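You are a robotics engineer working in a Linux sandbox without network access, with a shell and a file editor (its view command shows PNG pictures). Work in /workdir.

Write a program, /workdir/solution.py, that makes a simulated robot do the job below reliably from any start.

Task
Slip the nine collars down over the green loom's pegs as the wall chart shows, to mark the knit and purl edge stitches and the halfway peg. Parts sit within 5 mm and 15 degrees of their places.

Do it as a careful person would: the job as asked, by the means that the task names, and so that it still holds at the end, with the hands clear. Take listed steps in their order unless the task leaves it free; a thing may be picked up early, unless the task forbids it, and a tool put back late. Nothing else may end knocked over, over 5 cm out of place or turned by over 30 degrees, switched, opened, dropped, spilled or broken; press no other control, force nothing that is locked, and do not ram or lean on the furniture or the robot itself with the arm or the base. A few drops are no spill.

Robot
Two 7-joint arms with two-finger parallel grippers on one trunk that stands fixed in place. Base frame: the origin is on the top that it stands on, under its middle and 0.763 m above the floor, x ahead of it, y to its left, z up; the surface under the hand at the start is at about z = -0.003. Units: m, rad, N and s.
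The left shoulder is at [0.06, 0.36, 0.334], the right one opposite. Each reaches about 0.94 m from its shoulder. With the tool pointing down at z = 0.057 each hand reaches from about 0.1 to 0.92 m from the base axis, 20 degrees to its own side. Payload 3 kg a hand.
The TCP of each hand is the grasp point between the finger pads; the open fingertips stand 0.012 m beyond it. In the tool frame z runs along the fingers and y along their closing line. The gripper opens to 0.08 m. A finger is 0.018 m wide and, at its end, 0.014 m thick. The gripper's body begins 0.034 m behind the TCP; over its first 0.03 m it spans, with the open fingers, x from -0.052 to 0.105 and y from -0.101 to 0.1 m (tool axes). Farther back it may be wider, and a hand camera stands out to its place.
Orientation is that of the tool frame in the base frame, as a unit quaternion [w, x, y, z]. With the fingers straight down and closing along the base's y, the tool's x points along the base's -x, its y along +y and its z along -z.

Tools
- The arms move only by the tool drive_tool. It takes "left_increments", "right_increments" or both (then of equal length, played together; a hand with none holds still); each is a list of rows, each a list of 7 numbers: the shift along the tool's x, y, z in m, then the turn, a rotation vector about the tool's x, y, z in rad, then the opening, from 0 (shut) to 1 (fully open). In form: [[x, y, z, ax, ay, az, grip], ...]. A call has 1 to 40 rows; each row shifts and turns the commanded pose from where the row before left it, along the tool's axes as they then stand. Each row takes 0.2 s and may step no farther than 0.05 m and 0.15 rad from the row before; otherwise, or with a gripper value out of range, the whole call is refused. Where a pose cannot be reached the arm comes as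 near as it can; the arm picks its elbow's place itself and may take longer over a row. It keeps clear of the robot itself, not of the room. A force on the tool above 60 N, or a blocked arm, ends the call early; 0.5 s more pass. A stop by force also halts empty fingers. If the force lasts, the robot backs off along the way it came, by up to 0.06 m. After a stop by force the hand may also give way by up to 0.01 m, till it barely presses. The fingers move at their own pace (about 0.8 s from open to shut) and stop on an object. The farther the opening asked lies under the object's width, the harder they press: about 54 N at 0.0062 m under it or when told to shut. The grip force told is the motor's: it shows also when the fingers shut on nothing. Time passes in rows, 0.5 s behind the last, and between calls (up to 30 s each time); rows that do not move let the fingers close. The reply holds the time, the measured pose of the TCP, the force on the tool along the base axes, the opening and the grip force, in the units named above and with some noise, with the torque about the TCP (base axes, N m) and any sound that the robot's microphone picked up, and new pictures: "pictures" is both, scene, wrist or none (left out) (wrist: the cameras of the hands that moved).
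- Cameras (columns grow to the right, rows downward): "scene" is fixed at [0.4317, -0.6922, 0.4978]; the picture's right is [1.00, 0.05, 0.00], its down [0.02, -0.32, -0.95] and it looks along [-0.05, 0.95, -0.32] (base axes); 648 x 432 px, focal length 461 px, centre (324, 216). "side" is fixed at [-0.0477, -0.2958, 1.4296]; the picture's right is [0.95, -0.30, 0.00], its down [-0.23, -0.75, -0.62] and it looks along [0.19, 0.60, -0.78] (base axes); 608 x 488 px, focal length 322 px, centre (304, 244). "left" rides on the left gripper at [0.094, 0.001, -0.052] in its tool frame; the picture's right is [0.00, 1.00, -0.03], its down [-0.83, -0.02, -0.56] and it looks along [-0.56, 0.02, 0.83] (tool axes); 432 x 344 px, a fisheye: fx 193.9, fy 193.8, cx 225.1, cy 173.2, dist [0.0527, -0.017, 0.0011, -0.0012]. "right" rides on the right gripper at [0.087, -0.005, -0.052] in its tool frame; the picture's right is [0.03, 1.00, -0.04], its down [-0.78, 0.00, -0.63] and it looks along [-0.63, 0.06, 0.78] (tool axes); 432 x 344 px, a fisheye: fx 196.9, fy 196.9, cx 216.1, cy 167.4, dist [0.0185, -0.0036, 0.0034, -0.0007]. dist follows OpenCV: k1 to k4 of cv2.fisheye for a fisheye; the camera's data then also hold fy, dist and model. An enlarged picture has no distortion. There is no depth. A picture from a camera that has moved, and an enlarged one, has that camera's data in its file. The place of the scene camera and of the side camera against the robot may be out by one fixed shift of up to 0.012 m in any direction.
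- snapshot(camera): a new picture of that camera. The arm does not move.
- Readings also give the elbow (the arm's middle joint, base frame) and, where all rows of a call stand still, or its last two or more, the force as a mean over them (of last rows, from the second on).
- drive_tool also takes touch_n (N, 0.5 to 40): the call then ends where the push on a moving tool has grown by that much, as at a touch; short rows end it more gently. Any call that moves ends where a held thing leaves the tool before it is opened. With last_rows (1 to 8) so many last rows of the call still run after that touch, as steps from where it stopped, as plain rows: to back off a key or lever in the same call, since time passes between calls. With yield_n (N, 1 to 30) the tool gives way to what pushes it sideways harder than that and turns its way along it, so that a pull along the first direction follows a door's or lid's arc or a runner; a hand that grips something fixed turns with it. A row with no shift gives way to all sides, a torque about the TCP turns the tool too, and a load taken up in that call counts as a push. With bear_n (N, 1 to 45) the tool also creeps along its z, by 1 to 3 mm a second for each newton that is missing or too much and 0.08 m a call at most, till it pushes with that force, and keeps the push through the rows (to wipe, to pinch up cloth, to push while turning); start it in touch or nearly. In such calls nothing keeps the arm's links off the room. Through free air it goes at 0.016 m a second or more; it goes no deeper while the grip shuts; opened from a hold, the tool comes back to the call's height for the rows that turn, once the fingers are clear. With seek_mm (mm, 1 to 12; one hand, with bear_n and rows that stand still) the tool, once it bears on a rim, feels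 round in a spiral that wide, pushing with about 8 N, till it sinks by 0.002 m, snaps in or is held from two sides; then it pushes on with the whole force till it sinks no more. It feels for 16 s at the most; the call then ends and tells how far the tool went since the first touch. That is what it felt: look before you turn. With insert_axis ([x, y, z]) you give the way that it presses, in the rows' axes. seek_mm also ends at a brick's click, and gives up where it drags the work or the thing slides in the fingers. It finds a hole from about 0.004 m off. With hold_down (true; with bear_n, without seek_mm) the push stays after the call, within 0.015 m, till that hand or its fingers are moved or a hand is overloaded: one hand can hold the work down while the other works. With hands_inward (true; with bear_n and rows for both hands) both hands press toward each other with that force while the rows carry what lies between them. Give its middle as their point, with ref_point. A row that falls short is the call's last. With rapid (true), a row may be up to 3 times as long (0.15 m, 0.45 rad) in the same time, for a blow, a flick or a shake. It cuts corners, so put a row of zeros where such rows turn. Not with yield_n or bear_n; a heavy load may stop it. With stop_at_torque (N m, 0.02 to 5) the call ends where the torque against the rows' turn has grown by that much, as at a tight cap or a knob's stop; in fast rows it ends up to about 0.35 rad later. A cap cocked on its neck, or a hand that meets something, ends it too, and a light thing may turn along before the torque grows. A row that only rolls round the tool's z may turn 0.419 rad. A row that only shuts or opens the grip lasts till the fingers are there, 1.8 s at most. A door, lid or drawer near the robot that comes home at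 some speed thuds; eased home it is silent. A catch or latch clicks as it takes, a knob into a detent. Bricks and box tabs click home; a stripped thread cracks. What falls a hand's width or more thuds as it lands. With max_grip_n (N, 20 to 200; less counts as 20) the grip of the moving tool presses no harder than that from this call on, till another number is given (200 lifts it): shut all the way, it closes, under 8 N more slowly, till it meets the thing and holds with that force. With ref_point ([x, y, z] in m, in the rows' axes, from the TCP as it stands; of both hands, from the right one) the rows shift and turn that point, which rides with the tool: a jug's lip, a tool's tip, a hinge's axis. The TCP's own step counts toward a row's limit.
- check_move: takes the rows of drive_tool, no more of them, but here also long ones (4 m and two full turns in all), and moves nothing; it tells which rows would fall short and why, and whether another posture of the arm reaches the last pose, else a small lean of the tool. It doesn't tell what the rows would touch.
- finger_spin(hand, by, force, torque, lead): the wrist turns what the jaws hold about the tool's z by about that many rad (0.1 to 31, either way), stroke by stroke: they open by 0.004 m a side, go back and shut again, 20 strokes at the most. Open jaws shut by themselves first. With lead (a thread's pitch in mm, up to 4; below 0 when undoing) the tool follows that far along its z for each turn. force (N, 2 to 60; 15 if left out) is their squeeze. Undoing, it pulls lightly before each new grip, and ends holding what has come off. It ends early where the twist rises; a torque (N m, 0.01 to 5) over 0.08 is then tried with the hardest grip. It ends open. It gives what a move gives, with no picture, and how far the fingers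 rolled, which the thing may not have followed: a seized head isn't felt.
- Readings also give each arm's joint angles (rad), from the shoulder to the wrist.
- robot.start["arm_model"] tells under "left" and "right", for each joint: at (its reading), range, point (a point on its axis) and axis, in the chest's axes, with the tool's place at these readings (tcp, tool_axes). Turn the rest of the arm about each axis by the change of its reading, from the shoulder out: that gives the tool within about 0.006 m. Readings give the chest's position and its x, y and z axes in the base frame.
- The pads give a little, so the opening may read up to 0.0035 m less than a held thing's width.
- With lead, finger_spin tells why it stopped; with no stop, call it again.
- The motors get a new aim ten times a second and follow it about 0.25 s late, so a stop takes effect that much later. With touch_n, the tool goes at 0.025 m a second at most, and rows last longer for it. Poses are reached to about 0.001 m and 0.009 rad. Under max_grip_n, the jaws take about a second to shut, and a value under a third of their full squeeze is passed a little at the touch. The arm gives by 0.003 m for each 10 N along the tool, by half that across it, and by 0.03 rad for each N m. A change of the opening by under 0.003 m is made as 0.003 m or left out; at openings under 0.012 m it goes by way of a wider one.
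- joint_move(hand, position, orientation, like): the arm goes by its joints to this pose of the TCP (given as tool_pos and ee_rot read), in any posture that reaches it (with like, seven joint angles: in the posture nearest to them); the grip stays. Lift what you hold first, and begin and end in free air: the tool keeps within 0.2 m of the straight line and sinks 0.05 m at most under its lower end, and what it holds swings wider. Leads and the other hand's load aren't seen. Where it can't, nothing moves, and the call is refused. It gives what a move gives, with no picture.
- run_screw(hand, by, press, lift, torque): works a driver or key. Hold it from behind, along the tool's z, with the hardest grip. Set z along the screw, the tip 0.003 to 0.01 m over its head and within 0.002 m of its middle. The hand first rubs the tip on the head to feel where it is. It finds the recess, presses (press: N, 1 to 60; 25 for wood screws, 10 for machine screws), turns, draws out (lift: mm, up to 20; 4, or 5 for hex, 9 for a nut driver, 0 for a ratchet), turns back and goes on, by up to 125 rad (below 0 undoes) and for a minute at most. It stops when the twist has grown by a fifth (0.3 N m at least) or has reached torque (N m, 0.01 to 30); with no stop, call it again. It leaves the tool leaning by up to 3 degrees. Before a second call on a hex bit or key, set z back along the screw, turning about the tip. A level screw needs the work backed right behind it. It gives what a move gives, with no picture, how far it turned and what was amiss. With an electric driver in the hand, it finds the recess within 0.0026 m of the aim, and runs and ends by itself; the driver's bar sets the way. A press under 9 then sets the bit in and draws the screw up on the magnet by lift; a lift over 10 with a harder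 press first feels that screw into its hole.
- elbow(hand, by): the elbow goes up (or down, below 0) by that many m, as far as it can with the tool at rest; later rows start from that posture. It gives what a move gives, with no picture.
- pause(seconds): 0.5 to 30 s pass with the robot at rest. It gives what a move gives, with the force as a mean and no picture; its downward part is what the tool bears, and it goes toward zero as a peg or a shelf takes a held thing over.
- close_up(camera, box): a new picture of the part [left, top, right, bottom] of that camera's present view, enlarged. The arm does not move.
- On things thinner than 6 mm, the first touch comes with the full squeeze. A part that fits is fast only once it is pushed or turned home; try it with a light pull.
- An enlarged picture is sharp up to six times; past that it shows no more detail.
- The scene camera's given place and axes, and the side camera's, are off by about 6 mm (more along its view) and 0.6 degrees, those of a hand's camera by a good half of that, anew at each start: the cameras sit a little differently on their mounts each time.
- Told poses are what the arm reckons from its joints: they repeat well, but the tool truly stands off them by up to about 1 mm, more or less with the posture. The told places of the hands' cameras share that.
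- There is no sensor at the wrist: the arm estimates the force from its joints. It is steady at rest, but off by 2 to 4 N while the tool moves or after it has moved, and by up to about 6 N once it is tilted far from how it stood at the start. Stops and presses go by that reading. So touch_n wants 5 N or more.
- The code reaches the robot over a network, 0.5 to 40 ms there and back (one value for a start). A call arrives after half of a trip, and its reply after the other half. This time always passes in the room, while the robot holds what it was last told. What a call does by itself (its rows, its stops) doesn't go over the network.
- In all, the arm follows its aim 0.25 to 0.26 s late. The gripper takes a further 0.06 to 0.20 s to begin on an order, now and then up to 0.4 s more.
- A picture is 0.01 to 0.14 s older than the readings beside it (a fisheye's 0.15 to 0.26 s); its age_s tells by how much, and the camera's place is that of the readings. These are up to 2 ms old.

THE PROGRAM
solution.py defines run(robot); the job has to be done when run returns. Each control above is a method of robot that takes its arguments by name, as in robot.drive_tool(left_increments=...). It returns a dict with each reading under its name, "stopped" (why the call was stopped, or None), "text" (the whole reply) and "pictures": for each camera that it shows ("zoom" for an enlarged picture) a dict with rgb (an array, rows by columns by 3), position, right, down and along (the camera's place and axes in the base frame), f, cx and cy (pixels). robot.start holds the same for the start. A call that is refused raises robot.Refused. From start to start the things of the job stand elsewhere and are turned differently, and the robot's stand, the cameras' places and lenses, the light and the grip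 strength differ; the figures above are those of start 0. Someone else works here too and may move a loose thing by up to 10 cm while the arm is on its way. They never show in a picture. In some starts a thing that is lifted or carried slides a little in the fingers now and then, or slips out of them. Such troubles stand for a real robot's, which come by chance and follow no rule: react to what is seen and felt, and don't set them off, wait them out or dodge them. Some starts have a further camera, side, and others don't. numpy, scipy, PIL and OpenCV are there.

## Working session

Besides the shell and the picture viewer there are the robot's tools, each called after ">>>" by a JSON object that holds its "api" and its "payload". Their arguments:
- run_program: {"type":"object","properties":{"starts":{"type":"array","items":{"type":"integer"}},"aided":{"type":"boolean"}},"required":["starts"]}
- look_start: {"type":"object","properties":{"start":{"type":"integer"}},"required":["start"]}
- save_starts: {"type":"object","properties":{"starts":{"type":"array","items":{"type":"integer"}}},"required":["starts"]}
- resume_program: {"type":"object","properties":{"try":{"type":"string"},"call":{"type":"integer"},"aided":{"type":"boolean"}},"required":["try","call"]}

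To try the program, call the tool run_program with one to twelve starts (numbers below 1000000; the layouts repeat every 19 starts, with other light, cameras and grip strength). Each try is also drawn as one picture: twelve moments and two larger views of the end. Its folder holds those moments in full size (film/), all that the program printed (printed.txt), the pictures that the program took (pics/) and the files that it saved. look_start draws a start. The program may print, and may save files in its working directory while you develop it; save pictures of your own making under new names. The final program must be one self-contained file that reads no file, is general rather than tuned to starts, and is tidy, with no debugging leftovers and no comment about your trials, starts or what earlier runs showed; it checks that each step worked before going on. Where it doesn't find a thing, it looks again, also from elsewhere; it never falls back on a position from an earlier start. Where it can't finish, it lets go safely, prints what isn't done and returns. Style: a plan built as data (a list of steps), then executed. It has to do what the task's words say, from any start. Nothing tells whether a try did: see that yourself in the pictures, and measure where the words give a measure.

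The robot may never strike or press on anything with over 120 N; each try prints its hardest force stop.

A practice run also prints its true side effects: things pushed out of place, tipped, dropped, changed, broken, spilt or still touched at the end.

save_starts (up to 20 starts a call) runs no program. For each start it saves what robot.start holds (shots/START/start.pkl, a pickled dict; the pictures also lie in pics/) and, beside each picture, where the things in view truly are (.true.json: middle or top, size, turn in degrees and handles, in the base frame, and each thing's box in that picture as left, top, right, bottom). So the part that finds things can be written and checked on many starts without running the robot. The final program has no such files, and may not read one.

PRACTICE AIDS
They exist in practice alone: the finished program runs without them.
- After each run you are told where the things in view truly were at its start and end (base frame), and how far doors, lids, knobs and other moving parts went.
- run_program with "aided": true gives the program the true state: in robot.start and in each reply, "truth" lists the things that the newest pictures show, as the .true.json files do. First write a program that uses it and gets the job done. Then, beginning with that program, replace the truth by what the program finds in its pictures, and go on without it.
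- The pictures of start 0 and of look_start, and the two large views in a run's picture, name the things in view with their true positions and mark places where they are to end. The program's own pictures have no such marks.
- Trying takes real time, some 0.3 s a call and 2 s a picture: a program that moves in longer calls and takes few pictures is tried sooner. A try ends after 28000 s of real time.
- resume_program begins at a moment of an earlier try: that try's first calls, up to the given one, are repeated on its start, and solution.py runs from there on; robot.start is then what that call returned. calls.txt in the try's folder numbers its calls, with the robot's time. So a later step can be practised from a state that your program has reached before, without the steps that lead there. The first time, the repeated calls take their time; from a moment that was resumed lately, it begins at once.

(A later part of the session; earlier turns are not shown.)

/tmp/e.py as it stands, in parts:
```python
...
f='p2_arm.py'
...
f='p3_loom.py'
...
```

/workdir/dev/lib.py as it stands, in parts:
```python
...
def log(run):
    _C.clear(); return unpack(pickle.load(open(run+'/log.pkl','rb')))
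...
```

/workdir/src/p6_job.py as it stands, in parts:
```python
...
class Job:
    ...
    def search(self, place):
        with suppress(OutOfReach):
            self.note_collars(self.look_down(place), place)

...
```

```bash
cd /workdir && cat -n src/p6*.py | sed -n 1,330p
```

```text
     1	
     2	
     3	# ---------------------------------------------------------------- the job
     4	
     5	OVERVIEWS = np.array([(0.39, 0.1, 0.28), (0.36, 0.0, 0.33), (0.43, 0.17, 0.33)])
     6	PARKING, RESTING = np.array([(0.36, 0.63, 0.45), (0.44, 0.12, 0.2)])
     7	SWINGS = (0.0, 0.6, -0.6, 1.1, -1.1)
     8	
     9	
    10	def end_of(peg):
    11	    return HALF if abs(peg - HALF) < HALF / 2 else 0
    12	
    13	
    14	def pegs_at(end):
    15	    return [peg for peg in CHART if end_of(peg) == end]
    16	
    17	
    18	class Job:
    19	    """What is known of the table, and the actions on it."""
    20	
    21	    def __init__(self, robot):
    22	        self.arms = [Arm(robot, name) for name in ("left", "right")]
    23	        self.setback_kinds = Failed, robot.Refused, ValueError, cv2.error
    24	        self.arm = self.loom = self.stand = self.ground = None
    25	        self.surveyed = False
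    26	        self.fresh_end = None  # the loom's end (place 0 or HALF) that this arm measured last
    27	        self.marks = {}        # peg of the chart -> colour of the collar seen down on it
    28	        self.loose = []        # collars seen elsewhere
    29	        self.stations = []     # places not yet searched for collars
    30	        self.suspects = []     # places where a collar may just have been left
    31	        self.misses = []       # place and yaw of grasps that did not work
    32	        self.held = None       # the collar between the fingers, in the tool frame
    33	        self.aside = np.zeros(3)  # how far the loom has been moved to uncover collars
    34	        self.setbacks = 0
    35	
    36	    @property
    37	    def swing(self):
    38	        """After each setback, things are looked at from another side."""
    39	        return SWINGS[self.setbacks % len(SWINGS)]
    40	
    41	    @property
    42	    def overview(self):
    43	        return OVERVIEWS[self.setbacks % len(OVERVIEWS)], 0.0, 0.5
    44	
    45	    @property
    46	    def travel_z(self):
    47	        """The TCP's height at which a held collar clears the pegs."""
    48	        return self.loom.centre[2] + 26 * MM if self.loom else 0.06
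    49	
    50	    def is_marked(self, peg):
    51	        return self.marks.get(peg) == COLOURS[CHART[peg]]
    52	
    53	    def seated(self, pegs):
    54	        return [Collar(self.loom.seat(peg), UP, self.loom.scale, self.marks[peg]) for peg in pegs]
    55	
    56	    def is_placed(self, collar):
    57	        return any(map(collar.overlaps, self.seated(filter(self.is_marked, CHART))))
    58	
    59	    def is_by_rail(self, collar):
    60	        """Whether the collar lies down in the loom's slot or close beside the loom."""
    61	        low = collar.centre[2] < self.loom.table_z + 14 * MM
    62	        return low and bool(self.loom.around(collar.centre, 30 * MM))
    63	
    64	    def in_bounds(self, point, margin=0.0):
    65	        """Whether a collar can have got here, from the stand or on its way to the pegs."""
    66	        areas = [(self.loom, 0.19), (self.stand, 0.23) if self.stand else (self.loom, 0.35)]
    67	        near = any(norm((point - thing.centre)[:2]) < reach + margin for thing, reach in areas)
    68	        return near and 0 < point[0] < self.loom.centre[0] + 0.13 + margin
    69	
    70	    def surroundings(self, collar):
    71	        """The stand and the loose collars as obstacles, but for this collar."""
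    72	        parts, scale = [posts([], 0.0)], self.loom.scale
    73	        if self.stand:
    74	            parts += [posts(self.stand.pins, PIN_R * scale), posts(self.stand.top, 0.0)]
    75	        for other in self.loose:
    76	            if other is not collar and other.match > 0.5:
    77	                radius = (1 if other.upright else 1.2) * COLLAR_R * scale
    78	                parts.append(posts([other.centre + 12 * MM * UP], radius))
    79	        return np.concatenate(parts)
    80	
    81	    def obstacles(self, collar):
    82	        """All that may be in the fingers' way, but for this collar."""
    83	        loom, scale = self.loom, self.loom.scale
    84	        tops = [loom.seat(peg) + COLLAR_H / 2 * UP for peg in self.marks]
    85	        return np.r_[posts(loom.heads[1:] + HEAD_R * UP, HEAD_R * scale),
    86	                     posts(loom.rails, RAIL_R * scale), posts(tops, COLLAR_R * scale),
    87	                     self.surroundings(collar)]
    88	
    89	    # ------------------------------------------------------------ choosing an arm
    90	
    91	    def park(self, arm):
    92	        if arm is self.arm:
    93	            arm.travel(*self.overview)
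    94	        arm.travel(PARKING * [1, arm.side, 1], 0.8 * arm.side)
    95	
    96	    def arm_for(self, point, *later):
    97	        """The arm that best reaches the point and, if it can, the later ones too."""
    98	        return min(self.arms, key=lambda arm: (
    99	            arm.strain(point) > 0.04,
   100	            sum(map(arm.strain, [point, *later])) + 0.02 * (arm is not self.arm)))
   101	
   102	    def use(self, arm):
   103	        """Work with this arm from now on, with the other out of the way."""
   104	        if arm is not self.arm:
   105	            self.park(next(other for other in self.arms if other is not arm))
   106	            self.arm, self.fresh_end = arm, None
   107	            arm.travel(*self.overview)
   108	        if not arm.calibrated:
   109	            arm.travel(*self.overview)
   110	            arm.calibrate()
   111	
   112	    # ------------------------------------------------------------ looking
   113	
   114	    def survey(self):
   115	        """Find the loom, the stand and the collars on and around the stand."""
   116	        self.use(self.arm or min(self.arms, key=lambda arm: norm(arm.tcp - OVERVIEWS[0])))
   117	        self.arm.opening = FULL_GAP
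   118	        self.arm.travel(*self.overview)
   119	        view = self.arm.snapshot()
   120	        rough = find_loom(view, self.loom.table_z if self.loom else -3 * MM)
   121	        if not rough:
   122	            raise Failed("the loom is not in sight")
   123	        self.use(self.arm_for(rough.heads[HALF], rough.heads[0]))
   124	        self.measure_loom(rough)
   125	        self.ground, self.stand = Ground(view, self.loom.table_z), find_stand(view, self.loom)
   126	        base = self.stand or self.loom
   127	        middle = at_height(base.centre, self.loom.table_z + 10 * MM)
   128	        grid = lattice([0.3, 0.3, 0], 0.15).reshape(-1, 3) + [0.075, 0, 0]
   129	        grid = middle + grid[norm(grid).argsort()] @ turn([0, 0, -base.yaw])
   130	        views = [self.look_down(place) for place in grid[:2]]
   131	        self.stand, self.loose = self.stand and self.stand.refined(views), []
   132	        if not self.stand and self.setbacks < len(OVERVIEWS):
   133	            raise Failed("the stand is not in sight")
   134	        for view, place in zip(views, grid):
   135	            self.note_collars(view, place)
   136	        for place in self.suspects:
   137	            if norm((grid[:2] - place)[:, :2]).min() > 0.06:
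   138	                self.search(at_height(place, middle[2]))
   139	        ends = [at_height(self.loom.heads[places_at(end)].mean(0), middle[2]) for end in (0, HALF)]
   140	        self.stations = [place for place in (*grid[:2], *ends, *grid[2:])
   141	                         if self.in_bounds(place, 0.06)]
   142	        self.suspects, self.surveyed = [], True
   143	
   144	    def view_end(self, loom, end, reach, swing):
   145	        """Views of one end of the loom, and the peg heads measured in them."""
   146	        middle = loom.heads[places_at(end)].mean(0) - 12 * MM * UP
   147	        for extra in (0.0, 0.35):
   148	            views = self.arm.look_twice(middle, 0.06, swing + extra)
   149	            heads = measure_pegs(views, loom, end, reach)
   150	            if len(heads) >= 7:
   151	                return views, heads
   152	        raise Failed("the loom's pegs are not where they were expected")
   153	
   154	    def measure_loom(self, rough):
   155	        """Measure both ends of the loom and tell them apart by the missing peg at the arrow."""
   156	        heads, pegged = {}, {}
   157	        for end in (HALF, 0):
   158	            views, seen = self.view_end(rough, end, [14 * MM] * 3, self.swing)
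   159	            head = rough.fitted(seen, rescale=False).heads[end]
   160	            _, pegged[end] = peg_near(views, head, rough.scale)
   161	            heads |= seen
   162	        if abs(pegged[0] - pegged[HALF]) < 0.17 or min(pegged.values()) > 0.45:
   163	            raise Failed("it is unclear which end of the loom bears the arrow")
   164	        loom = rough.fitted(heads, rescale=True)
   165	        misfits = [norm((loom.heads[place] - head)[:2]) for place, head in heads.items()]
   166	        if np.mean(misfits) > 1.2 * MM:
   167	            raise Failed("the loom's two ends do not fit together")
   168	        loom.yaw += np.pi * (pegged[0] > pegged[HALF])
   169	        self.loom, self.fresh_end = loom, None
   170	
   171	    def inspect(self, end, expected=()):
   172	        """Measure one end of the loom and note its collars; the expected pegs must show marked."""
   173	        unseen, reach = set(expected), [6 * MM, 6 * MM, 3 * MM]
   174	        for swing in SWINGS[:3]:
   175	            views, heads = self.view_end(self.loom, end, reach, self.swing + swing)
   176	            if 0 in heads:
   177	                raise Failed("the loom is not where it was")
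   178	            self.loom, self.fresh_end = self.loom.fitted(heads, rescale=False), end
   179	            for peg in pegs_at(end):
   180	                colour = colour_on(views, self.loom.seat(peg), self.loom.scale)
   181	                if colour:
   182	                    self.marks[peg] = colour
   183	                if colour and self.is_marked(peg):
   184	                    unseen.discard(peg)
   185	            if not unseen:
   186	                return
   187	        for peg in filter(self.is_marked, unseen):
   188	            del self.marks[peg]
   189	        raise Failed(f"the right collar does not show on pegs {sorted(unseen)}")
   190	
   191	    def look_down(self, place):
   192	        if self.arm.strain(place) > 0.1:
   193	            self.use(self.arm_for(place))
   194	        return self.arm.look_down(place, self.swing)
   195	
   196	    def search(self, place):
   197	        with suppress(OutOfReach):
   198	            self.note_collars(self.look_down(place), place)
   199	
   200	    def note_collars(self, view, place):
   201	        """Add the collars that a view from above shows around a place to the loose ones."""
   202	        loom = self.loom
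   203	        for seen in find_collars(view, place, loom.scale):
   204	            collar = seen.resting_at(view, loom.table_z + STAND_Z * loom.scale)
   205	            on_stand = self.stand and self.stand.covers(collar.centre)
   206	            if not on_stand and not loom.around(collar.centre, 12 * MM):
   207	                collar = seen.resting_at(view, loom.table_z)
   208	            twins = [other for other in self.loose if other.overlaps(collar)]
   209	            new = not self.is_placed(collar) and all(twin.match < collar.match for twin in twins)
   210	            if new and self.in_bounds(collar.centre):
   211	                self.add_loose(collar)
   212	
   213	    def add_loose(self, collar):
   214	        self.loose = [collar, *(other for other in self.loose if not other.overlaps(collar))]
   215	
   216	    def look_closely(self, guess):
   217	        """Replace a loose collar by what two close views show of it; returns that, or None."""
   218	        self.loose.remove(guess)
   219	        try:
   220	            views = self.arm.look_twice(guess.centre, 0.036, self.swing)
   221	        except OutOfReach:
   222	            return None
   223	        collar = measure_collar(views, guess.centre, [7 * MM, 7 * MM, 13 * MM], guess.scale)
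   224	        self.stand = self.stand and self.stand.tracked(views, guess.centre)
   225	        if not collar and self.is_by_rail(guess):  # the rails may hide it but from right above
   226	            views = [self.look_down(guess.centre)]
   227	            collar = measure_collar(views, guess.centre, [4 * MM, 4 * MM, 0], guess.scale, 0.47)
   228	        flat = collar and collar.centre[2] - collar.half_height < self.loom.table_z - 4 * MM
   229	        if not collar or flat or self.is_placed(collar) or not collar.stands_out(views):
   230	            return None
   231	        self.add_loose(collar)
   232	        return collar
   233	
   234	    def choose(self, colour, peg):
   235	        """Find and measure a loose collar of this colour, with the arm for it in use."""
   236	        head = self.loom.heads[peg]
   237	
   238	        def rank(collar):
   239	            arm = self.arm_for(collar.centre, head)
   240	            grasp = self.grasp_for(arm, collar)
   241	            merit = grasp.merit if grasp else -1.0
   242	            in_the_way = bool(self.loom.around(collar.centre, 15 * MM))
   243	            return (merit > -2 * MM, collar.match > 0.45, in_the_way, arm is self.arm,
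   244	                    collar.upright, merit)
   245	
   246	        passed = []
   247	        while True:
   248	            choices = [c for c in self.loose if c.colour == colour and c not in passed]
   249	            if choices:
   250	                guess = max(choices, key=rank)
   251	                self.use(self.arm_for(guess.centre, head))
   252	                collar = self.look_closely(guess)
   253	                if collar and collar.colour == colour:
   254	                    if self.grasp_for(self.arm, collar):
   255	                        return collar
   256	                    passed.append(collar)
   257	            elif self.stations:
   258	                self.search(self.stations.pop(0))
   259	            elif any(map(self.is_by_rail, passed)):
   260	                return max(filter(self.is_by_rail, passed), key=lambda collar: collar.match)
   261	            else:
   262	                raise Failed(f"no loose {colour} collar is in sight and in reach")
   263	
   264	    def hold_in(self, view):
   265	        """Where the held collar's lower mouth is in the tool frame; fails unless it is upright."""
   266	        shift, lean, match = measure_hold(view, self.held, self.arm.gap)
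   267	        if match < 0.42:
   268	            raise Failed("the collar does not show between the fingers")
   269	        if norm(shift) > 2.2 * MM or abs(lean) > 0.25:
   270	            raise Failed("the collar has moved between the fingers")
   271	        slide = shift @ view.tool * [0.6, 1, 2]  # it slides down more readily than sideways
   272	        return self.held.centre + slide + [0, 0, COLLAR_H * self.held.scale / 2]
   273	
   274	    # ------------------------------------------------------------ handling
   275	
   276	    def grasp_for(self, arm, collar):
   277	        offsets = MM * np.array([0 if collar.upright else -2.5, 0, -2.5, 2.5, -4.5, 4.5, -6.5, 6.5])
   278	        avoided = [yaw for place, yaw in self.misses if norm((place - collar.centre)[:2]) < 6 * MM]
   279	        if len(avoided) > 1 and self.is_by_rail(collar):
   280	            return None
   281	        around = self.obstacles(collar), offsets, arm.bearing(collar.centre)
   282	        grasp = plan_grasp(arm, collar, *around, avoided)
   283	        if grasp or avoided or not self.loom.around(collar.centre, 20 * MM):
   284	            return grasp
   285	        return plan_pinch(arm, collar, self.loom.rails[0, 2], *around)
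   286	
   287	    def pick(self, collar):
   288	        """Grip a collar lightly and lift it clear."""
   289	        arm, grasp = self.arm, self.grasp_for(self.arm, collar)
   290	        if not grasp:
   291	            raise Failed("the collar is out of reach")
   292	        self.misses.append((collar.centre, grasp.yaw))
   293	        arm.opening = grasp.span + PLAY
   294	        arm.travel(at_height(grasp.tcp, self.travel_z), grasp.yaw)
   295	        if arm.lower(grasp.tcp) > 3 * MM:
   296	            raise Failed("the fingers met something beside the collar")
   297	        for squeeze in SQUEEZES:
   298	            if arm.grip(grasp.width - squeeze):
   299	                break
   300	            arm.grip(grasp.span + PLAY)
   301	        else:
   302	            raise Failed("the fingers do not feel the collar")
   303	        self.held = replace(collar, centre=(collar.centre - arm.tcp) @ arm.axes * [1, 0, 1],
   304	                            axis=collar.axis @ arm.axes)
   305	        self.loose = [other for other in self.loose if other is not collar]
   306	        self.carry(arm.rise, self.travel_z)
   307	        if collar.upright:
   308	            self.hold_in(arm.look_at_hold(self.held))
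   309	        self.misses.pop()
   310	
   311	    def carry(self, move, *target):
   312	        """Make a move with the held collar; where the hold wavers, go on only if it is back."""
   313	        for _ in range(TRIES):
   314	            with suppress(Slipped):
   315	                return move(*target)
   316	            if not self.arm.settles(pressing=True):
   317	                break
   318	        raise Failed("the collar slipped in the fingers")
   319	
   320	    def release_on_peg(self):
   321	        """Let go of the collar; if it hangs on a pad, open wider and wipe it off on the rail."""
   322	        arm, loom = self.arm, self.loom
   323	        arm.grip(2 * COLLAR_R * loom.scale + RELEASE_PLAY)
   324	        held, self.held = self.held, None
   325	        arm.rise(loom.centre[2] + 8 * MM)
   326	        if hangs_on_pad(arm.look_at_hold(held), held, arm.gap):
   327	            arm.grip(arm.opening + 3 * MM)
   328	            arm.lower(at_height(arm.aim, loom.table_z + RAIL_Z * loom.scale + TIP_Z))
   329	        arm.rise(self.travel_z)
   330	        arm.opening += RELEASE_PLAY  # the jaws make only large changes exactly
```

```bash
cd /workdir && cat -n src/p6*.py | sed -n 330,560p; cat dev/wrap.py dev/mid.py dev/lib.py dev/brief.py
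```

```text
   330	        arm.opening += RELEASE_PLAY  # the jaws make only large changes exactly
   331	
   332	    def slip_on(self, peg):
   333	        """Carry the held collar to a peg, slip it well down over the head and let go."""
   334	        arm, loom = self.arm, self.loom
   335	        head, pegs = loom.heads[peg], posts(loom.heads[1:], HEAD_R * loom.scale)
   336	        grasp = plan_grasp(arm, Collar(head - 10 * MM * UP, UP, loom.scale), pegs,
   337	                           self.held.centre[:1], arm.yaw)
   338	        if not grasp:
   339	            raise Failed(f"peg {peg} is out of reach")
   340	        self.carry(arm.travel, at_height(grasp.tcp, self.travel_z), grasp.yaw)
   341	        view = arm.look(head + 4 * MM * UP, 0.036)
   342	        mouth = self.hold_in(view)
   343	        in_view = [i for i in loom.around(head, 0.036)
   344	                   if i and (loom.heads[i] - head) @ heading(grasp.yaw) < 5 * MM]
   345	        shift, match = drift(view, joined([peg_outline(view, loom.heads[i], loom.scale)
   346	                                           for i in in_view]), [3 * MM, 3 * MM])
   347	        if match < 0.3 or norm(shift) > 2.5 * MM:
   348	            raise Failed("the loom is not where it was")
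   349	        head += shift + drift(view, peg_outline(view, head + shift, loom.scale), [0.6 * MM] * 2)[0]
   350	        down = head - 14 * MM * UP - view.tool @ mouth
   351	        if arm.lower(down) > 4 * MM and arm.lower(down, pace=1 * MM) > 11 * MM:
   352	            raise Failed(f"the collar does not go over peg {peg}")
   353	        self.release_on_peg()
   354	
   355	    def free_spots(self, tilt, taker):
   356	        """Bare spots in reach of the taker, each with a yaw of the hand, the best first."""
   357	        arm, ground, below = self.arm, self.ground, at_height(self.arm.aim, self.loom.table_z)
   358	        spots = below + lattice([0.36, 0.42, 0], 0.015).reshape(-1, 3)
   359	        spots = np.array([spot for spot in spots if 0.1 < spot[0] < self.loom.centre[0] + 0.05
   360	                          and max(arm.strain(spot), taker.strain(spot)) < 0.03
   361	                          and self.in_bounds(spot, -0.02)])
   362	        things = KDTree(self.obstacles(None)[:, :2])
   363	
   364	        def room(points, enough):
   365	            bare = np.minimum(ground.read(ground.room, points), enough)
   366	            return np.minimum(bare, things.query(points[:, :2])[0] - 6 * MM)
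   367	
   368	        options, bearings = [], np.array([arm.bearing(spot) for spot in spots])
   369	        for swing in np.linspace(-1.4, 1.4, 9):
   370	            yaws = bearings + swing
   371	            merit = room(spots, 0.04) - 0.05 * norm(spots - arm.aim) - MM * abs(yaws - arm.yaw)
   372	            if tilt:
   373	                merit += room(spots + 0.078 * np.array([heading(yaw) for yaw in yaws]), 0.03)
   374	            options += zip(merit, spots, yaws)
   375	        for _, spot, yaw in sorted(options, key=lambda option: -option[0]):
   376	            if arm.allows(spot, yaw) and arm.allows(spot, yaw, tilt):
   377	                yield spot, yaw
   378	
   379	    def set_down(self, tilt, taker):
   380	        """Put the held collar on a free spot of the table, with the hand so tilted."""
   381	        for spot, yaw in islice(self.free_spots(tilt, taker), 0, 150, 3):
   382	            axes = tool_axes(yaw, tilt)
   383	            collar = replace(self.held, centre=axes @ self.held.centre, axis=axes @ self.held.axis)
   384	            tip, box, body = HAND_CORNERS @ axes[2]
   385	            z = spot[2] + MM - min(collar.centre[2] - collar.half_height, tip, box)
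   386	            if self.loom.around(spot + 0.06 * heading(yaw), 0.12):
   387	                z = max(z, self.loom.centre[2] + 6 * MM - body)
   388	            tcp = at_height(spot - collar.centre, z)
   389	            above = at_height(tcp, self.travel_z), yaw, tilt
   390	            if self.arm.can_take([above, (tcp, yaw, tilt)]):
   391	                self.carry(self.arm.travel, *above)
   392	                self.arm.lower(tcp)
   393	                self.arm.grip(self.arm.opening + 2 * RELEASE_PLAY)
   394	                self.held = None
   395	                if tilt:  # a collar that clings to a pad falls once the hand is upright again
   396	                    self.arm.go([(self.arm.aim + 3 * MM * UP, yaw, 0.0)])
   397	                    self.arm.rest()
   398	                self.arm.rise(self.travel_z)
   399	                return
   400	        raise Failed("there is no free spot on the table")
   401	
   402	    def lay_ready(self, taker):
   403	        """Put the held collar down, on its face if it can be turned, and find it there again."""
   404	        lying = abs(self.held.axis @ tool_axes(0, RIGHTING_TILT)[2]) > abs(self.held.axis[2]) + 0.2
   405	        self.set_down(RIGHTING_TILT if lying else 0.0, taker)
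   406	        self.search(at_height(self.arm.tcp, self.loom.table_z + 5 * MM))
   407	
   408	    def move_loom(self, shift):
   409	        """Lift the loom by the two pegs at its middle and set it down so far aside."""
   410	        self.use(self.arm_for(self.loom.centre))
   411	        self.inspect(0)
   412	        arm, loom = self.arm, self.loom
   413	        across = 2 * (loom.heads[MIDDLE_PEG] - loom.centre)
   414	        tcp = at_height(loom.centre, loom.rails[0, 2] + TIP_LIFT + TIP_Z)
   415	        bearing = arm.bearing(tcp)
   416	        yaw = min((yaw for yaw in arm.yaws(tcp, 93) if arm.allows(tcp + shift, yaw)),
   417	                  key=lambda yaw: abs(unit(across) @ heading(yaw)) + 0.03 * abs(yaw - bearing))
   418	        arm.opening = wide = norm(across) + 14 * MM
   419	        arm.travel(at_height(tcp, self.travel_z), yaw)
   420	        if arm.lower(tcp) > 3 * MM:
   421	            raise Failed("the fingers met something on the loom")
   422	        try:
   423	            arm.grip(norm(across) - MM)
   424	            if arm.gap < norm(across):
   425	                raise Failed("the fingers do not hold the loom")
   426	            way = [(place + 25 * MM * UP, yaw, 0.0) for place in (tcp, tcp + shift)]
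   427	            arm.go(way, 2.5 * MM)
   428	            if arm.lower(tcp + shift) > 2 * MM and arm.lower(tcp + shift, pace=1 * MM) > 2 * MM:
   429	                arm.go(way[::-1], 2.5 * MM)
   430	                raise Failed("something lies where the loom was to go")
   431	        finally:
   432	            arm.lower(at_height(arm.aim, tcp[2]))
   433	            arm.grip(wide)
   434	            moved = at_height(arm.tcp - tcp, 0)
   435	            self.loom, self.aside = replace(loom, centre=loom.centre + moved), self.aside + moved
   436	        arm.rise(self.travel_z)
   437	
   438	    def uncover(self, collar):
   439	        """Move the loom away from a collar that lies in its slot or too close beside it."""
   440	        self.use(self.arm_for(self.loom.centre))
   441	        above = self.loom.centre + 0.24 * UP
   442	        self.arm.travel(*self.arm.vantage(above, 0.12, self.swing, tilt=0.5, sides=[0])[0])
   443	        ground, body = Ground(self.arm.snapshot(), self.loom.table_z), KDTree(self.loom.body[:, :2])
   444	        things = self.surroundings(collar)
   445	        clutter = ground.points[ground.seen & (ground.room == 0), :2]
   446	        clutter = clutter[abs(body.query(clutter)[0] - 0.06) < 0.035]
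   447	
   448	        def merit(shift):
   449	            freed = min(body.query((collar.centre - shift)[:2])[0], 18 * MM)
   450	            room = np.min(body.query(things[:, :2] - shift[:2])[0] - things[:, 3], initial=11 * MM)
   451	            covered = np.sqrt(np.sum(body.query(clutter - shift[:2])[0] < 12 * MM)) * 2 * MM
   452	            return 5 * (freed + room) - covered - 0.3 * norm(shift) + 0.3 * self.swing * shift[1]
   453	
   454	        places = lattice([0.045, 0.045, 0], 3 * MM).reshape(-1, 3)
   455	        self.suspects, self.misses = [collar.centre], []
   456	        self.move_loom(max(places[norm(places) < 0.043] - self.aside, key=merit))
   457	
   458	    # ------------------------------------------------------------ the steps of the plan
   459	
   460	    def mark(self, peg, colour):
   461	        """Get a collar of this colour down on the peg."""
   462	        for _ in range(5):
   463	            if self.is_marked(peg):
   464	                return
   465	            if peg in self.marks:
   466	                wrong, = self.seated([peg])
   467	                del self.marks[peg]
   468	                self.pick(wrong)
   469	                self.lay_ready(self.arm)
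   470	            collar, head = self.choose(colour, peg), self.loom.heads[peg]
   471	            grasp = self.grasp_for(self.arm, collar)
   472	            if not grasp:
   473	                self.uncover(collar)
   474	                raise Failed("the loom had to be moved away from the collar")
   475	            if not collar.upright or not grasp.firm or self.arm.strain(head) > 0.04:
   476	                self.pick(collar)
   477	                self.lay_ready(self.arm_for(head) if collar.upright else self.arm)
   478	                continue
   479	            if self.fresh_end != end_of(peg):
   480	                self.inspect(end_of(peg))
   481	            if peg not in self.marks:
   482	                self.pick(collar)
   483	                self.slip_on(peg)
   484	                self.inspect(end_of(peg), [peg])
   485	        if not self.is_marked(peg):
   486	            raise Failed(f"no {colour} collar came to stand upright within reach")
   487	
   488	    def put_loom_back(self):
   489	        if norm(self.aside) > 3 * MM:
   490	            self.move_loom(-self.aside)
   491	
   492	    def check(self, end):
   493	        """See that the collars at this end of the loom are still down on their pegs."""
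   494	        self.inspect(end, list(filter(self.is_marked, pegs_at(end))))
   495	
   496	    def get_clear(self):
   497	        """Lift the hand, and put down what it may still hold."""
   498	        if self.arm:
   499	            self.arm.rise(self.travel_z)
   500	            self.suspects = self.suspects[-2:] + [self.arm.tcp]
   501	        if self.held:
   502	            self.set_down(0.0, self.arm)
   503	            self.suspects.append(self.arm.tcp)
   504	
   505	    def attempt(self, step):
   506	        """Carry out a step, after a setback with a fresh look at everything; True if it worked."""
   507	        for _ in range(TRIES):
   508	            try:
   509	                if not self.surveyed:
   510	                    self.get_clear()
   511	                    self.survey()
   512	                step.action(self, *step.arguments)
   513	                return True
   514	            except self.setback_kinds as reason:
   515	                print(f"Setback ({step.text}): {reason}")
   516	                self.setbacks, self.surveyed = self.setbacks + 1, False
   517	        return False
   518	
   519	    def withdraw(self):
   520	        """End with empty hands, well above the table."""
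   521	        for _ in range(TRIES):
   522	            try:
   523	                self.get_clear()
   524	                if self.arm:
   525	                    self.arm.travel(RESTING, 0.0, 0.5)
   526	                return
   527	            except self.setback_kinds as reason:
   528	                print(f"Setback (withdrawing): {reason}")
   529	
   530	
   531	@dataclass
   532	class Step:
   533	    text: str
   534	    action: callable
   535	    arguments: tuple
   536	
   537	
   538	PLAN = [
   539	    *(Step(f"{kind} collar on peg {peg}", Job.mark, (peg, COLOURS[kind]))
   540	      for peg, kind in CHART.items()),
   541	    Step("loom back in its place", Job.put_loom_back, ()),
   542	    Step("check of the halfway peg", Job.check, (HALF,)),
   543	    Step("check of the edge pegs", Job.check, (0,)),
   544	]
   545	
   546	
   547	def run(robot):
   548	    job = Job(robot)
   549	    for _ in range(ROUNDS):
   550	        undone = [step for step in PLAN if job.setbacks > PATIENCE or not job.attempt(step)]
   551	        if not undone and all(map(job.is_marked, CHART)):
   552	            break
   553	    job.withdraw()
   554	    missing = [f"{kind} collar on peg {peg}" for peg, kind in CHART.items()
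   555	               if not job.is_marked(peg)]
   556	    missing += [step.text for step in undone if step.action is not Job.mark]
   557	    if missing:
   558	        print("Not done: " + "; ".join(missing))
   559	    else:
   560	        print("All nine collars are down on their pegs.")


import pickle as _pk
_LOG=[]; _V={}
def _pack(a):
    if isinstance(a,View):
        if not hasattr(a,'_p'):
            p={k:v for k,v in a.picture.items() if k!='rgb'}
            a._p=('VIEW',cv2.imencode('.png',a.rgb)[1],p,a.place,a.axes,a.tcp,a.tool)
        return a._p
    if isinstance(a,(Collar,Placing,Grasp)): return ('OBJ',type(a).__name__,dict(vars(a)))
    if isinstance(a,(list,tuple)): return [_pack(x) for x in a]
    if isinstance(a,(Arm,Job)): return getattr(a,'name','job')
    if isinstance(a,np.ndarray): return a.copy()
    return a
def _hook(owner,name,extra=None):
    f=owner[name] if isinstance(owner,dict) else getattr(owner,name)
    def g(*a,**k):
        if name=='measure_collar' and len(a[0])==1: return f(*a,**k)
        if name=='drift' and a[2][1]==5*MM: return f(*a,**k)
        e=[name,_pack(a),'FAILED',None]; _LOG.append(e)
        try: r=f(*a,**k)
        except Failed as x: e[2]='FAILED '+str(x); raise
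        e[2]=_pack(r); e[3]=extra and extra(*a); return r
    if isinstance(owner,dict): owner[name]=g
    else: setattr(owner,name,g)
for _n in 'find_loom find_stand measure_pegs find_collars measure_collar colour_on measure_hold drift hangs_on_pad'.split(): _hook(globals(),_n)
_st=lambda a,*_:(a.gap,a.reading[a.name+'_gripper_force'],a.reading['time_s'],a.tcp,a.yaw,a.tilt,a.reading.get(a.name+'_joint angles'))
for _n in 'lower grip'.split(): _hook(Arm,_n,_st)
for _n in 'pick slip_on set_down survey park grasp_for move_loom'.split(): _hook(Job,_n)
_fo=Arm.follow
def _f(self,w,*a,**k):
    r=_fo(self,w,*a,**k)
    if r: _LOG.append(['stop',[self.name,w[-1],self.tcp,self.reading['text']],str(r),None])
    return r
Arm.follow=_f
PATIENCE=7
_run=run
def run(robot):
    try: _run(robot)
    finally:
        import resource; u=resource.getrusage(resource.RUSAGE_SELF); _LOG.append(['usage',[],(u.ru_maxrss//1024,round(u.ru_utime)),None]); _pk.dump(_LOG,open('log.pkl','wb'))


_so=Job.slip_on; _n=0
def _s(self,peg):
    global _n
    if _n<2:
        _n+=1; a=self.arm; h=self.loom.heads
        rng=np.random.default_rng(int(self.loom.centre[0]*1e7)+_n); k=rng.integers(-3,4)
        p=(h[37+k]+h[106-k])/2+rng.uniform(-.004,.004,3)
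        self.carry(a.travel,at_height(p,a.aim[2]),a.yaw); o=a.opening; a.grip(o+.008); a.grip(o)
        _LOG.append(['DROP',[p],None,None])
    _so(self,peg)
Job.slip_on=_s
def _run(robot):
    job=Job(robot)
    done=[job.attempt(step) for step in PLAN[8:9]+PLAN[8:11]]
    job.withdraw(); print(done,job.marks)
import glob,pickle,sys,time
for _f in sorted(glob.glob('/workdir/src/p*.py')): exec(compile(open(_f).read(),_f,'exec'))
from vis0 import save
np.set_printoptions(precision=2,suppress=True,linewidth=170)
def datas():
    out={}
    for f in sorted(glob.glob('/workdir/runs/*/data.pkl')): out[int(f.split('start')[1].split('/')[0])]=f
    for s in sorted(out): yield s,pickle.load(open(out[s],'rb'))
def views(D,k): return [View(*a) for a in D[k]]
def draw(v,pts,im=None,col=(255,0,0)):
    im=v.rgb.copy() if im is None else im
    for u in np.rint(v.project(pts)).astype(int):
        if 0<=u[0]<im.shape[1] and 0<=u[1]<im.shape[0]: im[u[1],u[0]]=col
    return im
_C={}
def unpack(a):
    if isinstance(a,tuple) and a and isinstance(a[0],str) and a[0]=='VIEW':
        if id(a) not in _C: _C[id(a)]=(a,View(dict(a[2],rgb=cv2.imdecode(a[1],1)),*a[3:]))
        return _C[id(a)][1]
    if isinstance(a,tuple) and a and isinstance(a[0],str) and a[0]=='OBJ': return globals()[a[1]](**({'span':0} if a[1]=='Grasp' else {})|a[2])
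    if isinstance(a,list): return [unpack(x) for x in a]
    return a
def log(run):
    _C.clear(); return unpack(pickle.load(open(run+'/log.pkl','rb')))
def br(v): return np.clip(255*(v.rgb/255.)**.6*1.1,0,255).astype(np.uint8)
def dr(v,p,im,col=(0,255,255)):
    for u in v.project(p): cv2.circle(im,tuple(int(round(a)) for a in u),1,col,-1)
    return im
def cs(c): return c and f'{(c.colour or "-")[0]}{np.round(c.centre*1000,1)} t{np.degrees(np.arccos(min(1,abs(c.axis[2])))):.0f} m{c.match:.2f}'
from lib import *
for run in sys.argv[1:]:
  if not glob.glob(run+'/log.pkl'): continue
  L=log(run); print('\n==',run,L[-1][2] if L[-1][0]=='usage' else '',end='')
  for i,(n,a,r,x) in enumerate(L):
    f=isinstance(r,str) and r.startswith('FAILED')
    if n=='pick': print(f'\n{i} {a[1].colour[0]}{"" if a[1].upright else "L"} ({a[1].centre[0]*1000:.0f},{a[1].centre[1]*1000:.0f},{a[1].centre[2]*1000:.0f}) mer{L[i+1][2].merit*1000:.1f}' if L[i+1][2] else f'\n{i} nograsp',end=' ')
    elif n=='DROP': print('DROP',a[0][:2]*1000,end=' ')
    elif n=='survey': print(f'\n{i} survey',end=' ')
    elif n=='slip_on': print(f'>{a[1]}',end=' ')
    elif n=='move_loom': print(f'\n{i} MOVE',a[1]*1000,end=' ')
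    elif n=='set_down': print(f'DOWN{a[1]}',end=' ')
    if f: print('[F]',end=' '); continue
    if n=='grip' and (a[1]<.0135 or not r): print(f'g{a[1]*1000:.1f}:{x[0]*1000:.1f}/{x[1]:.0f}{"" if r else "!"}',end=' ')
    elif n=='lower': e=(x[3]-a[1])*1000; print(f'lo{norm(e[:2]):.1f},{e[2]:.0f}'+(f'/{x[1]:.0f}N' if x[1]>.5 else ''),end=' ')
    elif n=='hangs_on_pad': print('HANGS' if r else '',' '.join(f'{norm(e[2][0])*1000:.0f}:{e[2][2]:.1f}' for e in L[i+1:i+3] if e[0]=='measure_hold' and e[2][2]>.35),end=' ')
    elif n=='measure_hold' and 'hangs_on_pad' not in (L[i-1][0],L[i-2][0]): s=r[0]@a[0].tool*1000; print(f'{n[0]}h{np.sign(s[0])*norm(s[::2]):.1f},{r[1]:.1f},{r[2]:.2f}'.replace('0.','.'),end=' ')
    elif n=='drift' and a[2][0]>MM: print(f'dr{norm(r[0])*1000:.1f}',end=' ')
    elif n=='measure_collar' and not r: print(f'(none{i})',end=' ')
    elif n=='stop': print('STOP',r.split(':')[-1][:24],end=' ')
    elif n=='measure_pegs' and r and a[3][2]<4*MM:
        d=norm(np.mean([r[p]-a[1].heads[p] for p in r],0)[:2])*1000
        if d>1.2: print(f'loom{d:.1f}',end=' ')
print()
```

```bash
cd /workdir && for s in 10 13; do echo ==== $s; cat runs/053_start$s/printed.txt | cut -c1-260; ls runs/053_start$s; python3 dev/brief.py runs/053_start$s; done
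```

```text
==== 10
Setback (halfway collar on peg 69): the collar does not show between the fingers
Setback (halfway collar on peg 69): something lies where the loom was to go
Setback (halfway collar on peg 69): the fingers do not feel the collar
Setback (halfway collar on peg 69): something lies where the loom was to go
Setback (halfway collar on peg 69): the fingers do not feel the collar
Setback (halfway collar on peg 69): the loom had to be moved away from the collar
Setback (halfway collar on peg 69): the collar has moved between the fingers
Setback (halfway collar on peg 69): the fingers do not feel the collar
Setback (loom back in its place): something lies where the loom was to go
Setback (loom back in its place): something lies where the loom was to go
Setback (loom back in its place): something lies where the loom was to go
Setback (loom back in its place): something lies where the loom was to go
[False, False, False, True] {}
calls.txt
film
film.png
log.pkl
pics
printed.txt
solution.py

== runs/053_start10 (206, 231)
0 survey 
14 o (284,-154,12) mer-0.0 lo0.5,-0 g11.3:11.3/3 mh-.4,.0,.97 g11.3:11.3/0! DROP [386.65  19.49] >69 [F] mh4.8,.0,.32 DOWN0.0 lo0.4,1 
27 survey 
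59 MOVE [42. -9.  0.] [F] lo0.3,1 g29.2:34.4/40! lo0.5,8/40N STOP  the force on the tool c lo0.6,7/40N STOP  the force on the tool c lo0.8,1/40N 
77 survey 
90 oL (383,22,1) mer-19.2 [F] lo0.4,1 g9.4:9.7/0! g9.0:9.2/0! g9.2:8.6/0! g8.6:9.5/0! 
101 survey 
132 MOVE [24.63 27.44  0.  ] [F] lo0.5,-1 g29.3:34.4/40! lo0.4,9/41N STOP  the force on the tool c lo0.2,10/40N STOP  the force on the tool c lo0.2,-0/40N 
150 survey 
163 oL (383,21,2) mer-18.8 [F] lo0.3,1 g9.4:9.0/0! g9.0:8.2/0! g9.2:10.1/0! g8.6:8.2/0! 
174 survey 
205 MOVE [-17.41  39.32   0.  ] lo0.5,0 g29.3:34.4/40! lo0.4,-0/40N lo0.3,-0/40N 
220 survey 
233 oL (383,23,1) mer-2.0 lo0.3,1 STOP  the force on the tool c g11.3:11.3/1 DOWN0.84 lo1.0,-0/1N 
246 oL (404,-58,0) mer3.7 lo0.5,0 g11.3:11.5/1 DOWN0.84 lo0.8,0/1N 
260 o (415,-24,-0) mer4.0 lo0.7,-0 g11.3:11.1/3 mh.3,.0,.98 g11.3:11.1/0! DROP [386.55  52.79] >69 [F] mh-2.2,.2,.53 DOWN0.0 lo0.6,-0 
273 survey 
286 oL (390,52,2) mer-18.9 [F] lo0.4,1 g9.4:10.1/0! g9.0:10.1/0! g9.2:9.9/0! g8.6:7.8/0! 
297 survey 
305 MOVE [ 17.53 -38.62  -0.  ] [F] lo0.1,-0 g29.2:34.4/41! lo1.2,10/41N STOP  the force on the tool c lo0.4,9/40N STOP  the force on the tool c lo0.4,9/40N STOP  the force on the tool c 
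324 survey 
332 MOVE [ 17.84 -38.82  -0.  ] [F] lo0.6,2 STOP  the force on the tool c g29.2:34.4/39! lo0.8,4/40N STOP  the force on the tool p lo0.2,4/41N STOP  the force on the tool c lo0.3,5/40N STOP  the force on the tool c 
352 survey 
360 MOVE [ 18.16 -39.13  -0.  ] [F] lo0.5,1 g29.2:34.7/39! lo0.5,3/40N STOP  the force on the tool c lo1.6,3/40N lo0.6,4/40N STOP  the force on the tool c 
378 survey 
386 MOVE [ 17.62 -39.64  -0.  ] [F] lo0.3,1 STOP  the force on the tool c g29.3:34.7/40! lo1.8,2/41N lo0.8,3/41N STOP  the force on the tool c lo1.1,3/40N STOP  the force on the tool p 
405 survey 
==== 13
Setback (halfway collar on peg 69): the collar has moved between the fingers
Setback (halfway collar on peg 69): the fingers do not feel the collar
Setback (halfway collar on peg 69): the collar has moved between the fingers
Setback (halfway collar on peg 69): something lies where the loom was to go
Setback (halfway collar on peg 69): no loose orange collar is in sight and in reach
Setback (halfway collar on peg 69): no loose orange collar is in sight and in reach
Setback (halfway collar on peg 69): no loose orange collar is in sight and in reach
Setback (halfway collar on peg 69): no loose orange collar is in sight and in reach
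[False, False, True, True] {}
calls.txt
film
film.png
log.pkl
pics
printed.txt
solution.py

== runs/053_start13 (230, 244)
0 survey 
14 o (258,-85,10) mer3.9 lo0.3,0 g10.5:10.6/27 mh-.1,.0,.99 g10.5:10.6/0! DROP [400.76  28.44] >69 [F] mh5.0,.5,.44 DOWN0.0 lo0.1,1 
27 survey 
40 oL (402,28,3) mer-19.9 lo0.6,1 g8.7:9.2/4 DOWN0.84 lo0.8,-1/3N loom3.5 
54 o (413,-61,-3) mer4.0 [F] lo0.2,1 g10.5:10.1/0! g10.2:10.1/0! g10.4:10.1/0! g9.8:10.1/0! 
65 survey 
79 o (424,-133,-2) mer4.0 lo0.5,2 g10.5:10.6/1 mh-.1,.0,.97 g10.5:10.6/0! DROP [370.96  47.23] >69 [F] mh1.5,.5,.46 DOWN0.0 lo0.2,1 
92 survey 
134 MOVE [-9. 42.  0.] [F] loom2.2 lo0.4,-0 g27.4:32.3/30! lo4.2,8/30N lo2.3,6/30N STOP  the force on the tool p lo0.4,5/30N STOP  the force on the tool c 
152 survey 
180 survey (none208) 
209 survey 
236 survey 
263 survey 
```

```bash
cd /workdir && head -c 1500 runs/053_start13/calls.txt; echo; grep -n -i "force\|stop" runs/053_start13/calls.txt | cut -c1-260 | head -30; echo; grep -n -i "force\|stop" runs/053_start10/calls.txt | cut -c1-220 | head -40
```

```text
1 4.0 s drive_tool
2 5.7 s drive_tool
3 6.4 s drive_tool
4 7.6 s pause
5 7.6 s close_up
6 7.6 s close_up
7 8.8 s drive_tool
8 9.9 s pause
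9 10.0 s snapshot
10 11.3 s check_move
11 13.5 s drive_tool
12 14.6 s pause
13 14.6 s close_up
14 15.6 s drive_tool
15 16.7 s pause
16 16.8 s close_up
17 17.0 s check_move
18 18.9 s drive_tool
19 20.1 s pause
20 20.1 s close_up
21 21.1 s drive_tool
22 22.2 s pause
23 22.2 s close_up
24 22.9 s check_move
25 24.1 s drive_tool
26 25.2 s pause
27 25.2 s close_up
28 25.3 s check_move
29 27.3 s drive_tool
30 28.5 s pause
31 28.5 s close_up
32 32.4 s check_move
33 33.8 s drive_tool
34 35.0 s pause
35 35.0 s close_up
36 36.0 s drive_tool
37 37.1 s pause
38 37.1 s close_up
39 37.6 s check_move
40 40.0 s drive_tool
41 41.1 s pause
42 41.1 s close_up
43 42.1 s drive_tool
44 43.2 s pause
45 43.3 s close_up
46 46.4 s drive_tool
47 47.5 s pause
48 51.7 s drive_tool
49 52.8 s pause
50 54.1 s drive_tool
51 55.4 s pause
52 56.6 s pause
53 57.8 s drive_tool
54 58.9 s pause
55 58.9 s close_up
56 61.1 s drive_tool
57 62.4 s drive_tool
58 63.8 s drive_tool
59 65.0 s pause
60 66.2 s pause
61 67.5 s pause
62 68.7 s pause
63 69.9 s pause
64 71.2 s pause
65 72.4 s pause
66 73.6 s pause
67 74.9 s pause
68 76.1 s pause
69 79.5 s drive_tool
70 80.6 s pause
71 80.6 s close_up
72 80.8 s check_move
73 82.1 s drive_tool
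74 83.2 s pause
75 88.5 s drive_tool
76 89.7 s pause
77 91.0 s drive_tool
78 92.3 s drive_tool
79 95.1 s drive_tool
80 96.2 s pause
81 96.2 s snapshot
82 
```

```bash
cd /workdir/dev && cat > st.py <<'E'
from lib import *
import re
for run in sys.argv[1:]:
    L=log(run); print('==',run)
    for i,(n,a,r,x) in enumerate(L):
        if n=='stop':
            t=a[3]; f=re.search(a[0]+r'_ft_force: (\[.*?\])',t); tm=re.search(r'time_s: ([\d.]+)',t)
            print(i,tm and tm[1],a[0],np.round(a[2]*1000,1),f and f[1],r[:170])
E
python3 st.py ../runs/053_start10 ../runs/053_start13; python3 - <<'E'
from lib import *
L=log('../runs/053_start13')
for i,(n,a,r,x) in enumerate(L):
    if n=='stop': print(a[3]); print('---')
E
```

```text
== ../runs/053_start10
72 275.0 left [407.   18.   28.2] [-1.2, 1.4, -0.3] stopped in row 13 (left hand): the force on the tool changed by as much as was asked; the commanded pose now lies on the row's line, as far along as the tool got
74 277.8 left [407.   17.2  28.5] [-1.4, 1.5, -0.6] stopped in row 6 (left hand): the force on the tool changed by as much as was asked; the commanded pose now lies on the row's line, as far along as the tool got
145 582.8 left [388.8  53.3  28.9] [-0.2, 0.7, -1.3] stopped in row 14 (left hand): the force on the tool changed by as much as was asked; the commanded pose now lies on the row's line, as far along as the tool got
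147 584.9 left [389.3  54.1  30.1] [-0.5, 1.6, -0.6] stopped in row 2 (left hand): the force on the tool changed by as much as was asked; the commanded pose now lies on the row's line, as far along as the tool got
236 950.0 left [382.   18.9  11.4] [-1.2, 1.3, 2.1] stopped in row 24 (left hand): the force on the tool changed by as much as was asked; the commanded pose now lies on the row's line, as far along as the tool got
318 1259.7 left [366.   24.9  30. ] [-1.3, 1.1, 1.4] stopped in row 12 (left hand): the force on the tool changed by as much as was asked; the commanded pose now lies on the row's line, as far along as the tool got
320 1262.7 left [365.2  25.4  29.3] [-2.4, 0.0, 2.4] stopped in row 6 (left hand): the force on the tool changed by as much as was asked; the commanded pose now lies on the row's line, as far along as the tool got
322 1273.3 left [348.   64.9  29.1] [-1.2, 0.2, 2.9] stopped in row 13 (left hand): the force on the tool changed by as much as was asked; the commanded pose now lies on the row's line, as far along as the tool got
343 1326.5 left [344.1  61.9  25.3] [0.1, 1.5, 2.4] stopped in row 19 (left hand): the force on the tool changed by as much as was asked; the commanded pose now lies on the row's line, as far along as the tool got
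346 1350.4 left [360.8  22.5  25.5] [-0.2, 1.1, -1.3] stopped in row 14 (left hand): the force on the tool passed its limit at 60 N (the readings are from after the stop); the commanded pose is now the measured one
348 1353.2 left [360.9  22.4  25.7] [-1.8, -1.5, 1.6] stopped in row 5 (left hand): the force on the tool changed by as much as was asked; the commanded pose now lies on the row's line, as far along as the tool got
350 1364.7 left [343.3  61.7  26.3] [-1.2, -0.1, -0.3] stopped in row 14 (left hand): the force on the tool changed by as much as was asked; the commanded pose now lies on the row's line, as far along as the tool got
373 1441.8 left [360.7  21.7  25.9] [-0.6, -0.4, -2.3] stopped in row 15 (left hand): the force on the tool changed by as much as was asked; the commanded pose now lies on the row's line, as far along as the tool got
376 1456.0 left [343.6  61.5  26.6] [-0.1, 2.3, -2.2] stopped in row 14 (left hand): the force on the tool changed by as much as was asked; the commanded pose now lies on the row's line, as far along as the tool got
397 1506.1 left [342.   60.6  24.1] [0.6, 2.2, 1.3] stopped in row 19 (left hand): the force on the tool changed by as much as was asked; the commanded pose now lies on the row's line, as far along as the tool got
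401 1531.9 left [358.6  20.8  25.9] [-0.9, 0.9, 4.0] stopped in row 2 (left hand): the force on the tool changed by as much as was asked; the commanded pose now lies on the row's line, as far along as the tool got
403 1544.5 left [341.5  59.9  25.7] [-0.4, 0.8, -1.3] stopped in row 14 (left hand): the force on the tool passed its limit at 109 N (the readings are from after the stop); the commanded pose is now the measured one
== ../runs/053_start13
148 572.9 right [389.8  74.5  23.3] [-0.8, 0.8, -1.0] stopped in row 1 (right hand): the force on the tool passed its limit at 64 N (the readings are from after the stop); the commanded pose is now the measured one
150 584.5 right [397.3  30.2  23.5] [-0.8, -0.7, -2.5] stopped in row 14 (right hand): the force on the tool changed by as much as was asked; the commanded pose now lies on the row's line, as far along as the tool got
time_s: 572.9
left_tool_pos: [0.3598, 0.6288, 0.4515]
left_ee_rot: [0.001, -0.387, 0.922, 0.0]
left_ft_force: [2.4, -0.7, 0.1]
left_wrist_torque: [0.07, 0.02, -0.04]
left_finger_gap: 0.0799
left_gripper_force: 0.1
left_joint angles: [-0.742, -0.497, 0.009, 2.26, 0.005, 1.377, 0.061]
left_elbow: [0.0029, 0.307, 0.651]
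right_tool_pos: [0.3898, 0.0745, 0.0233]
right_ee_rot: [0.0, 0.293, 0.956, -0.005]
right_ft_force: [-0.8, 0.8, -1.0]
right_wrist_torque: [-0.06, -0.09, -0.19]
right_finger_gap: 0.0323
right_gripper_force: 29.7
right_joint angles: [0.888, 0.565, 0.028, 2.192, -0.049, 0.393, 1.553]
right_elbow: [0.2088, -0.173, 0.5559]
right joints allow a turn about the tool's z of: [1.222, -5.934]
chest position: [0.0, 0.0001, 0.334]
chest axes: [[1.0, 0.0, 0.0], [0.0, 1.0, 0.0], [0.0, 0.0, 1.0]]
stops so far: 2, the hardest at 127 N
stopped in row 1 (right hand): the force on the tool passed its limit at 64 N (the readings are from after the stop); the commanded pose is now the measured one
---
time_s: 584.5
left_tool_pos: [0.3599, 0.6287, 0.4515]
left_ee_rot: [0.0, -0.387, 0.922, 0.0]
left_ft_force: [2.5, -0.8, 0.2]
left_wrist_torque: [0.09, 0.13, -0.11]
left_finger_gap: 0.0799
left_gripper_force: 0.1
left_joint angles: [-0.742, -0.497, 0.009, 2.26, 0.005, 1.377, 0.061]
left_elbow: [0.0029, 0.307, 0.651]
right_tool_pos: [0.3973, 0.0302, 0.0235]
right_ee_rot: [-0.001, 0.293, 0.956, 0.001]
right_ft_force: [-0.8, -0.7, -2.5]
right_wrist_torque: [-0.01, -0.16, -0.14]
right_finger_gap: 0.0323
right_gripper_force: 30.1
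right_joint angles: [0.824, 0.515, 0.028, 2.302, -0.037, 0.323, 1.477]
right_elbow: [0.213, -0.191, 0.568]
right joints allow a turn about the tool's z of: [1.396, -5.934]
chest position: [0.0, 0.0001, 0.334]
chest axes: [[1.0, 0.0, 0.0001], [0.0, 1.0, 0.0001], [-0.0001, -0.0001, 1.0]]
stops so far: 2, the hardest at 127 N
stopped in row 14 (right hand): the force on the tool changed by as much as was asked; the commanded pose now lies on the row's line, as far along as the tool got
---
```

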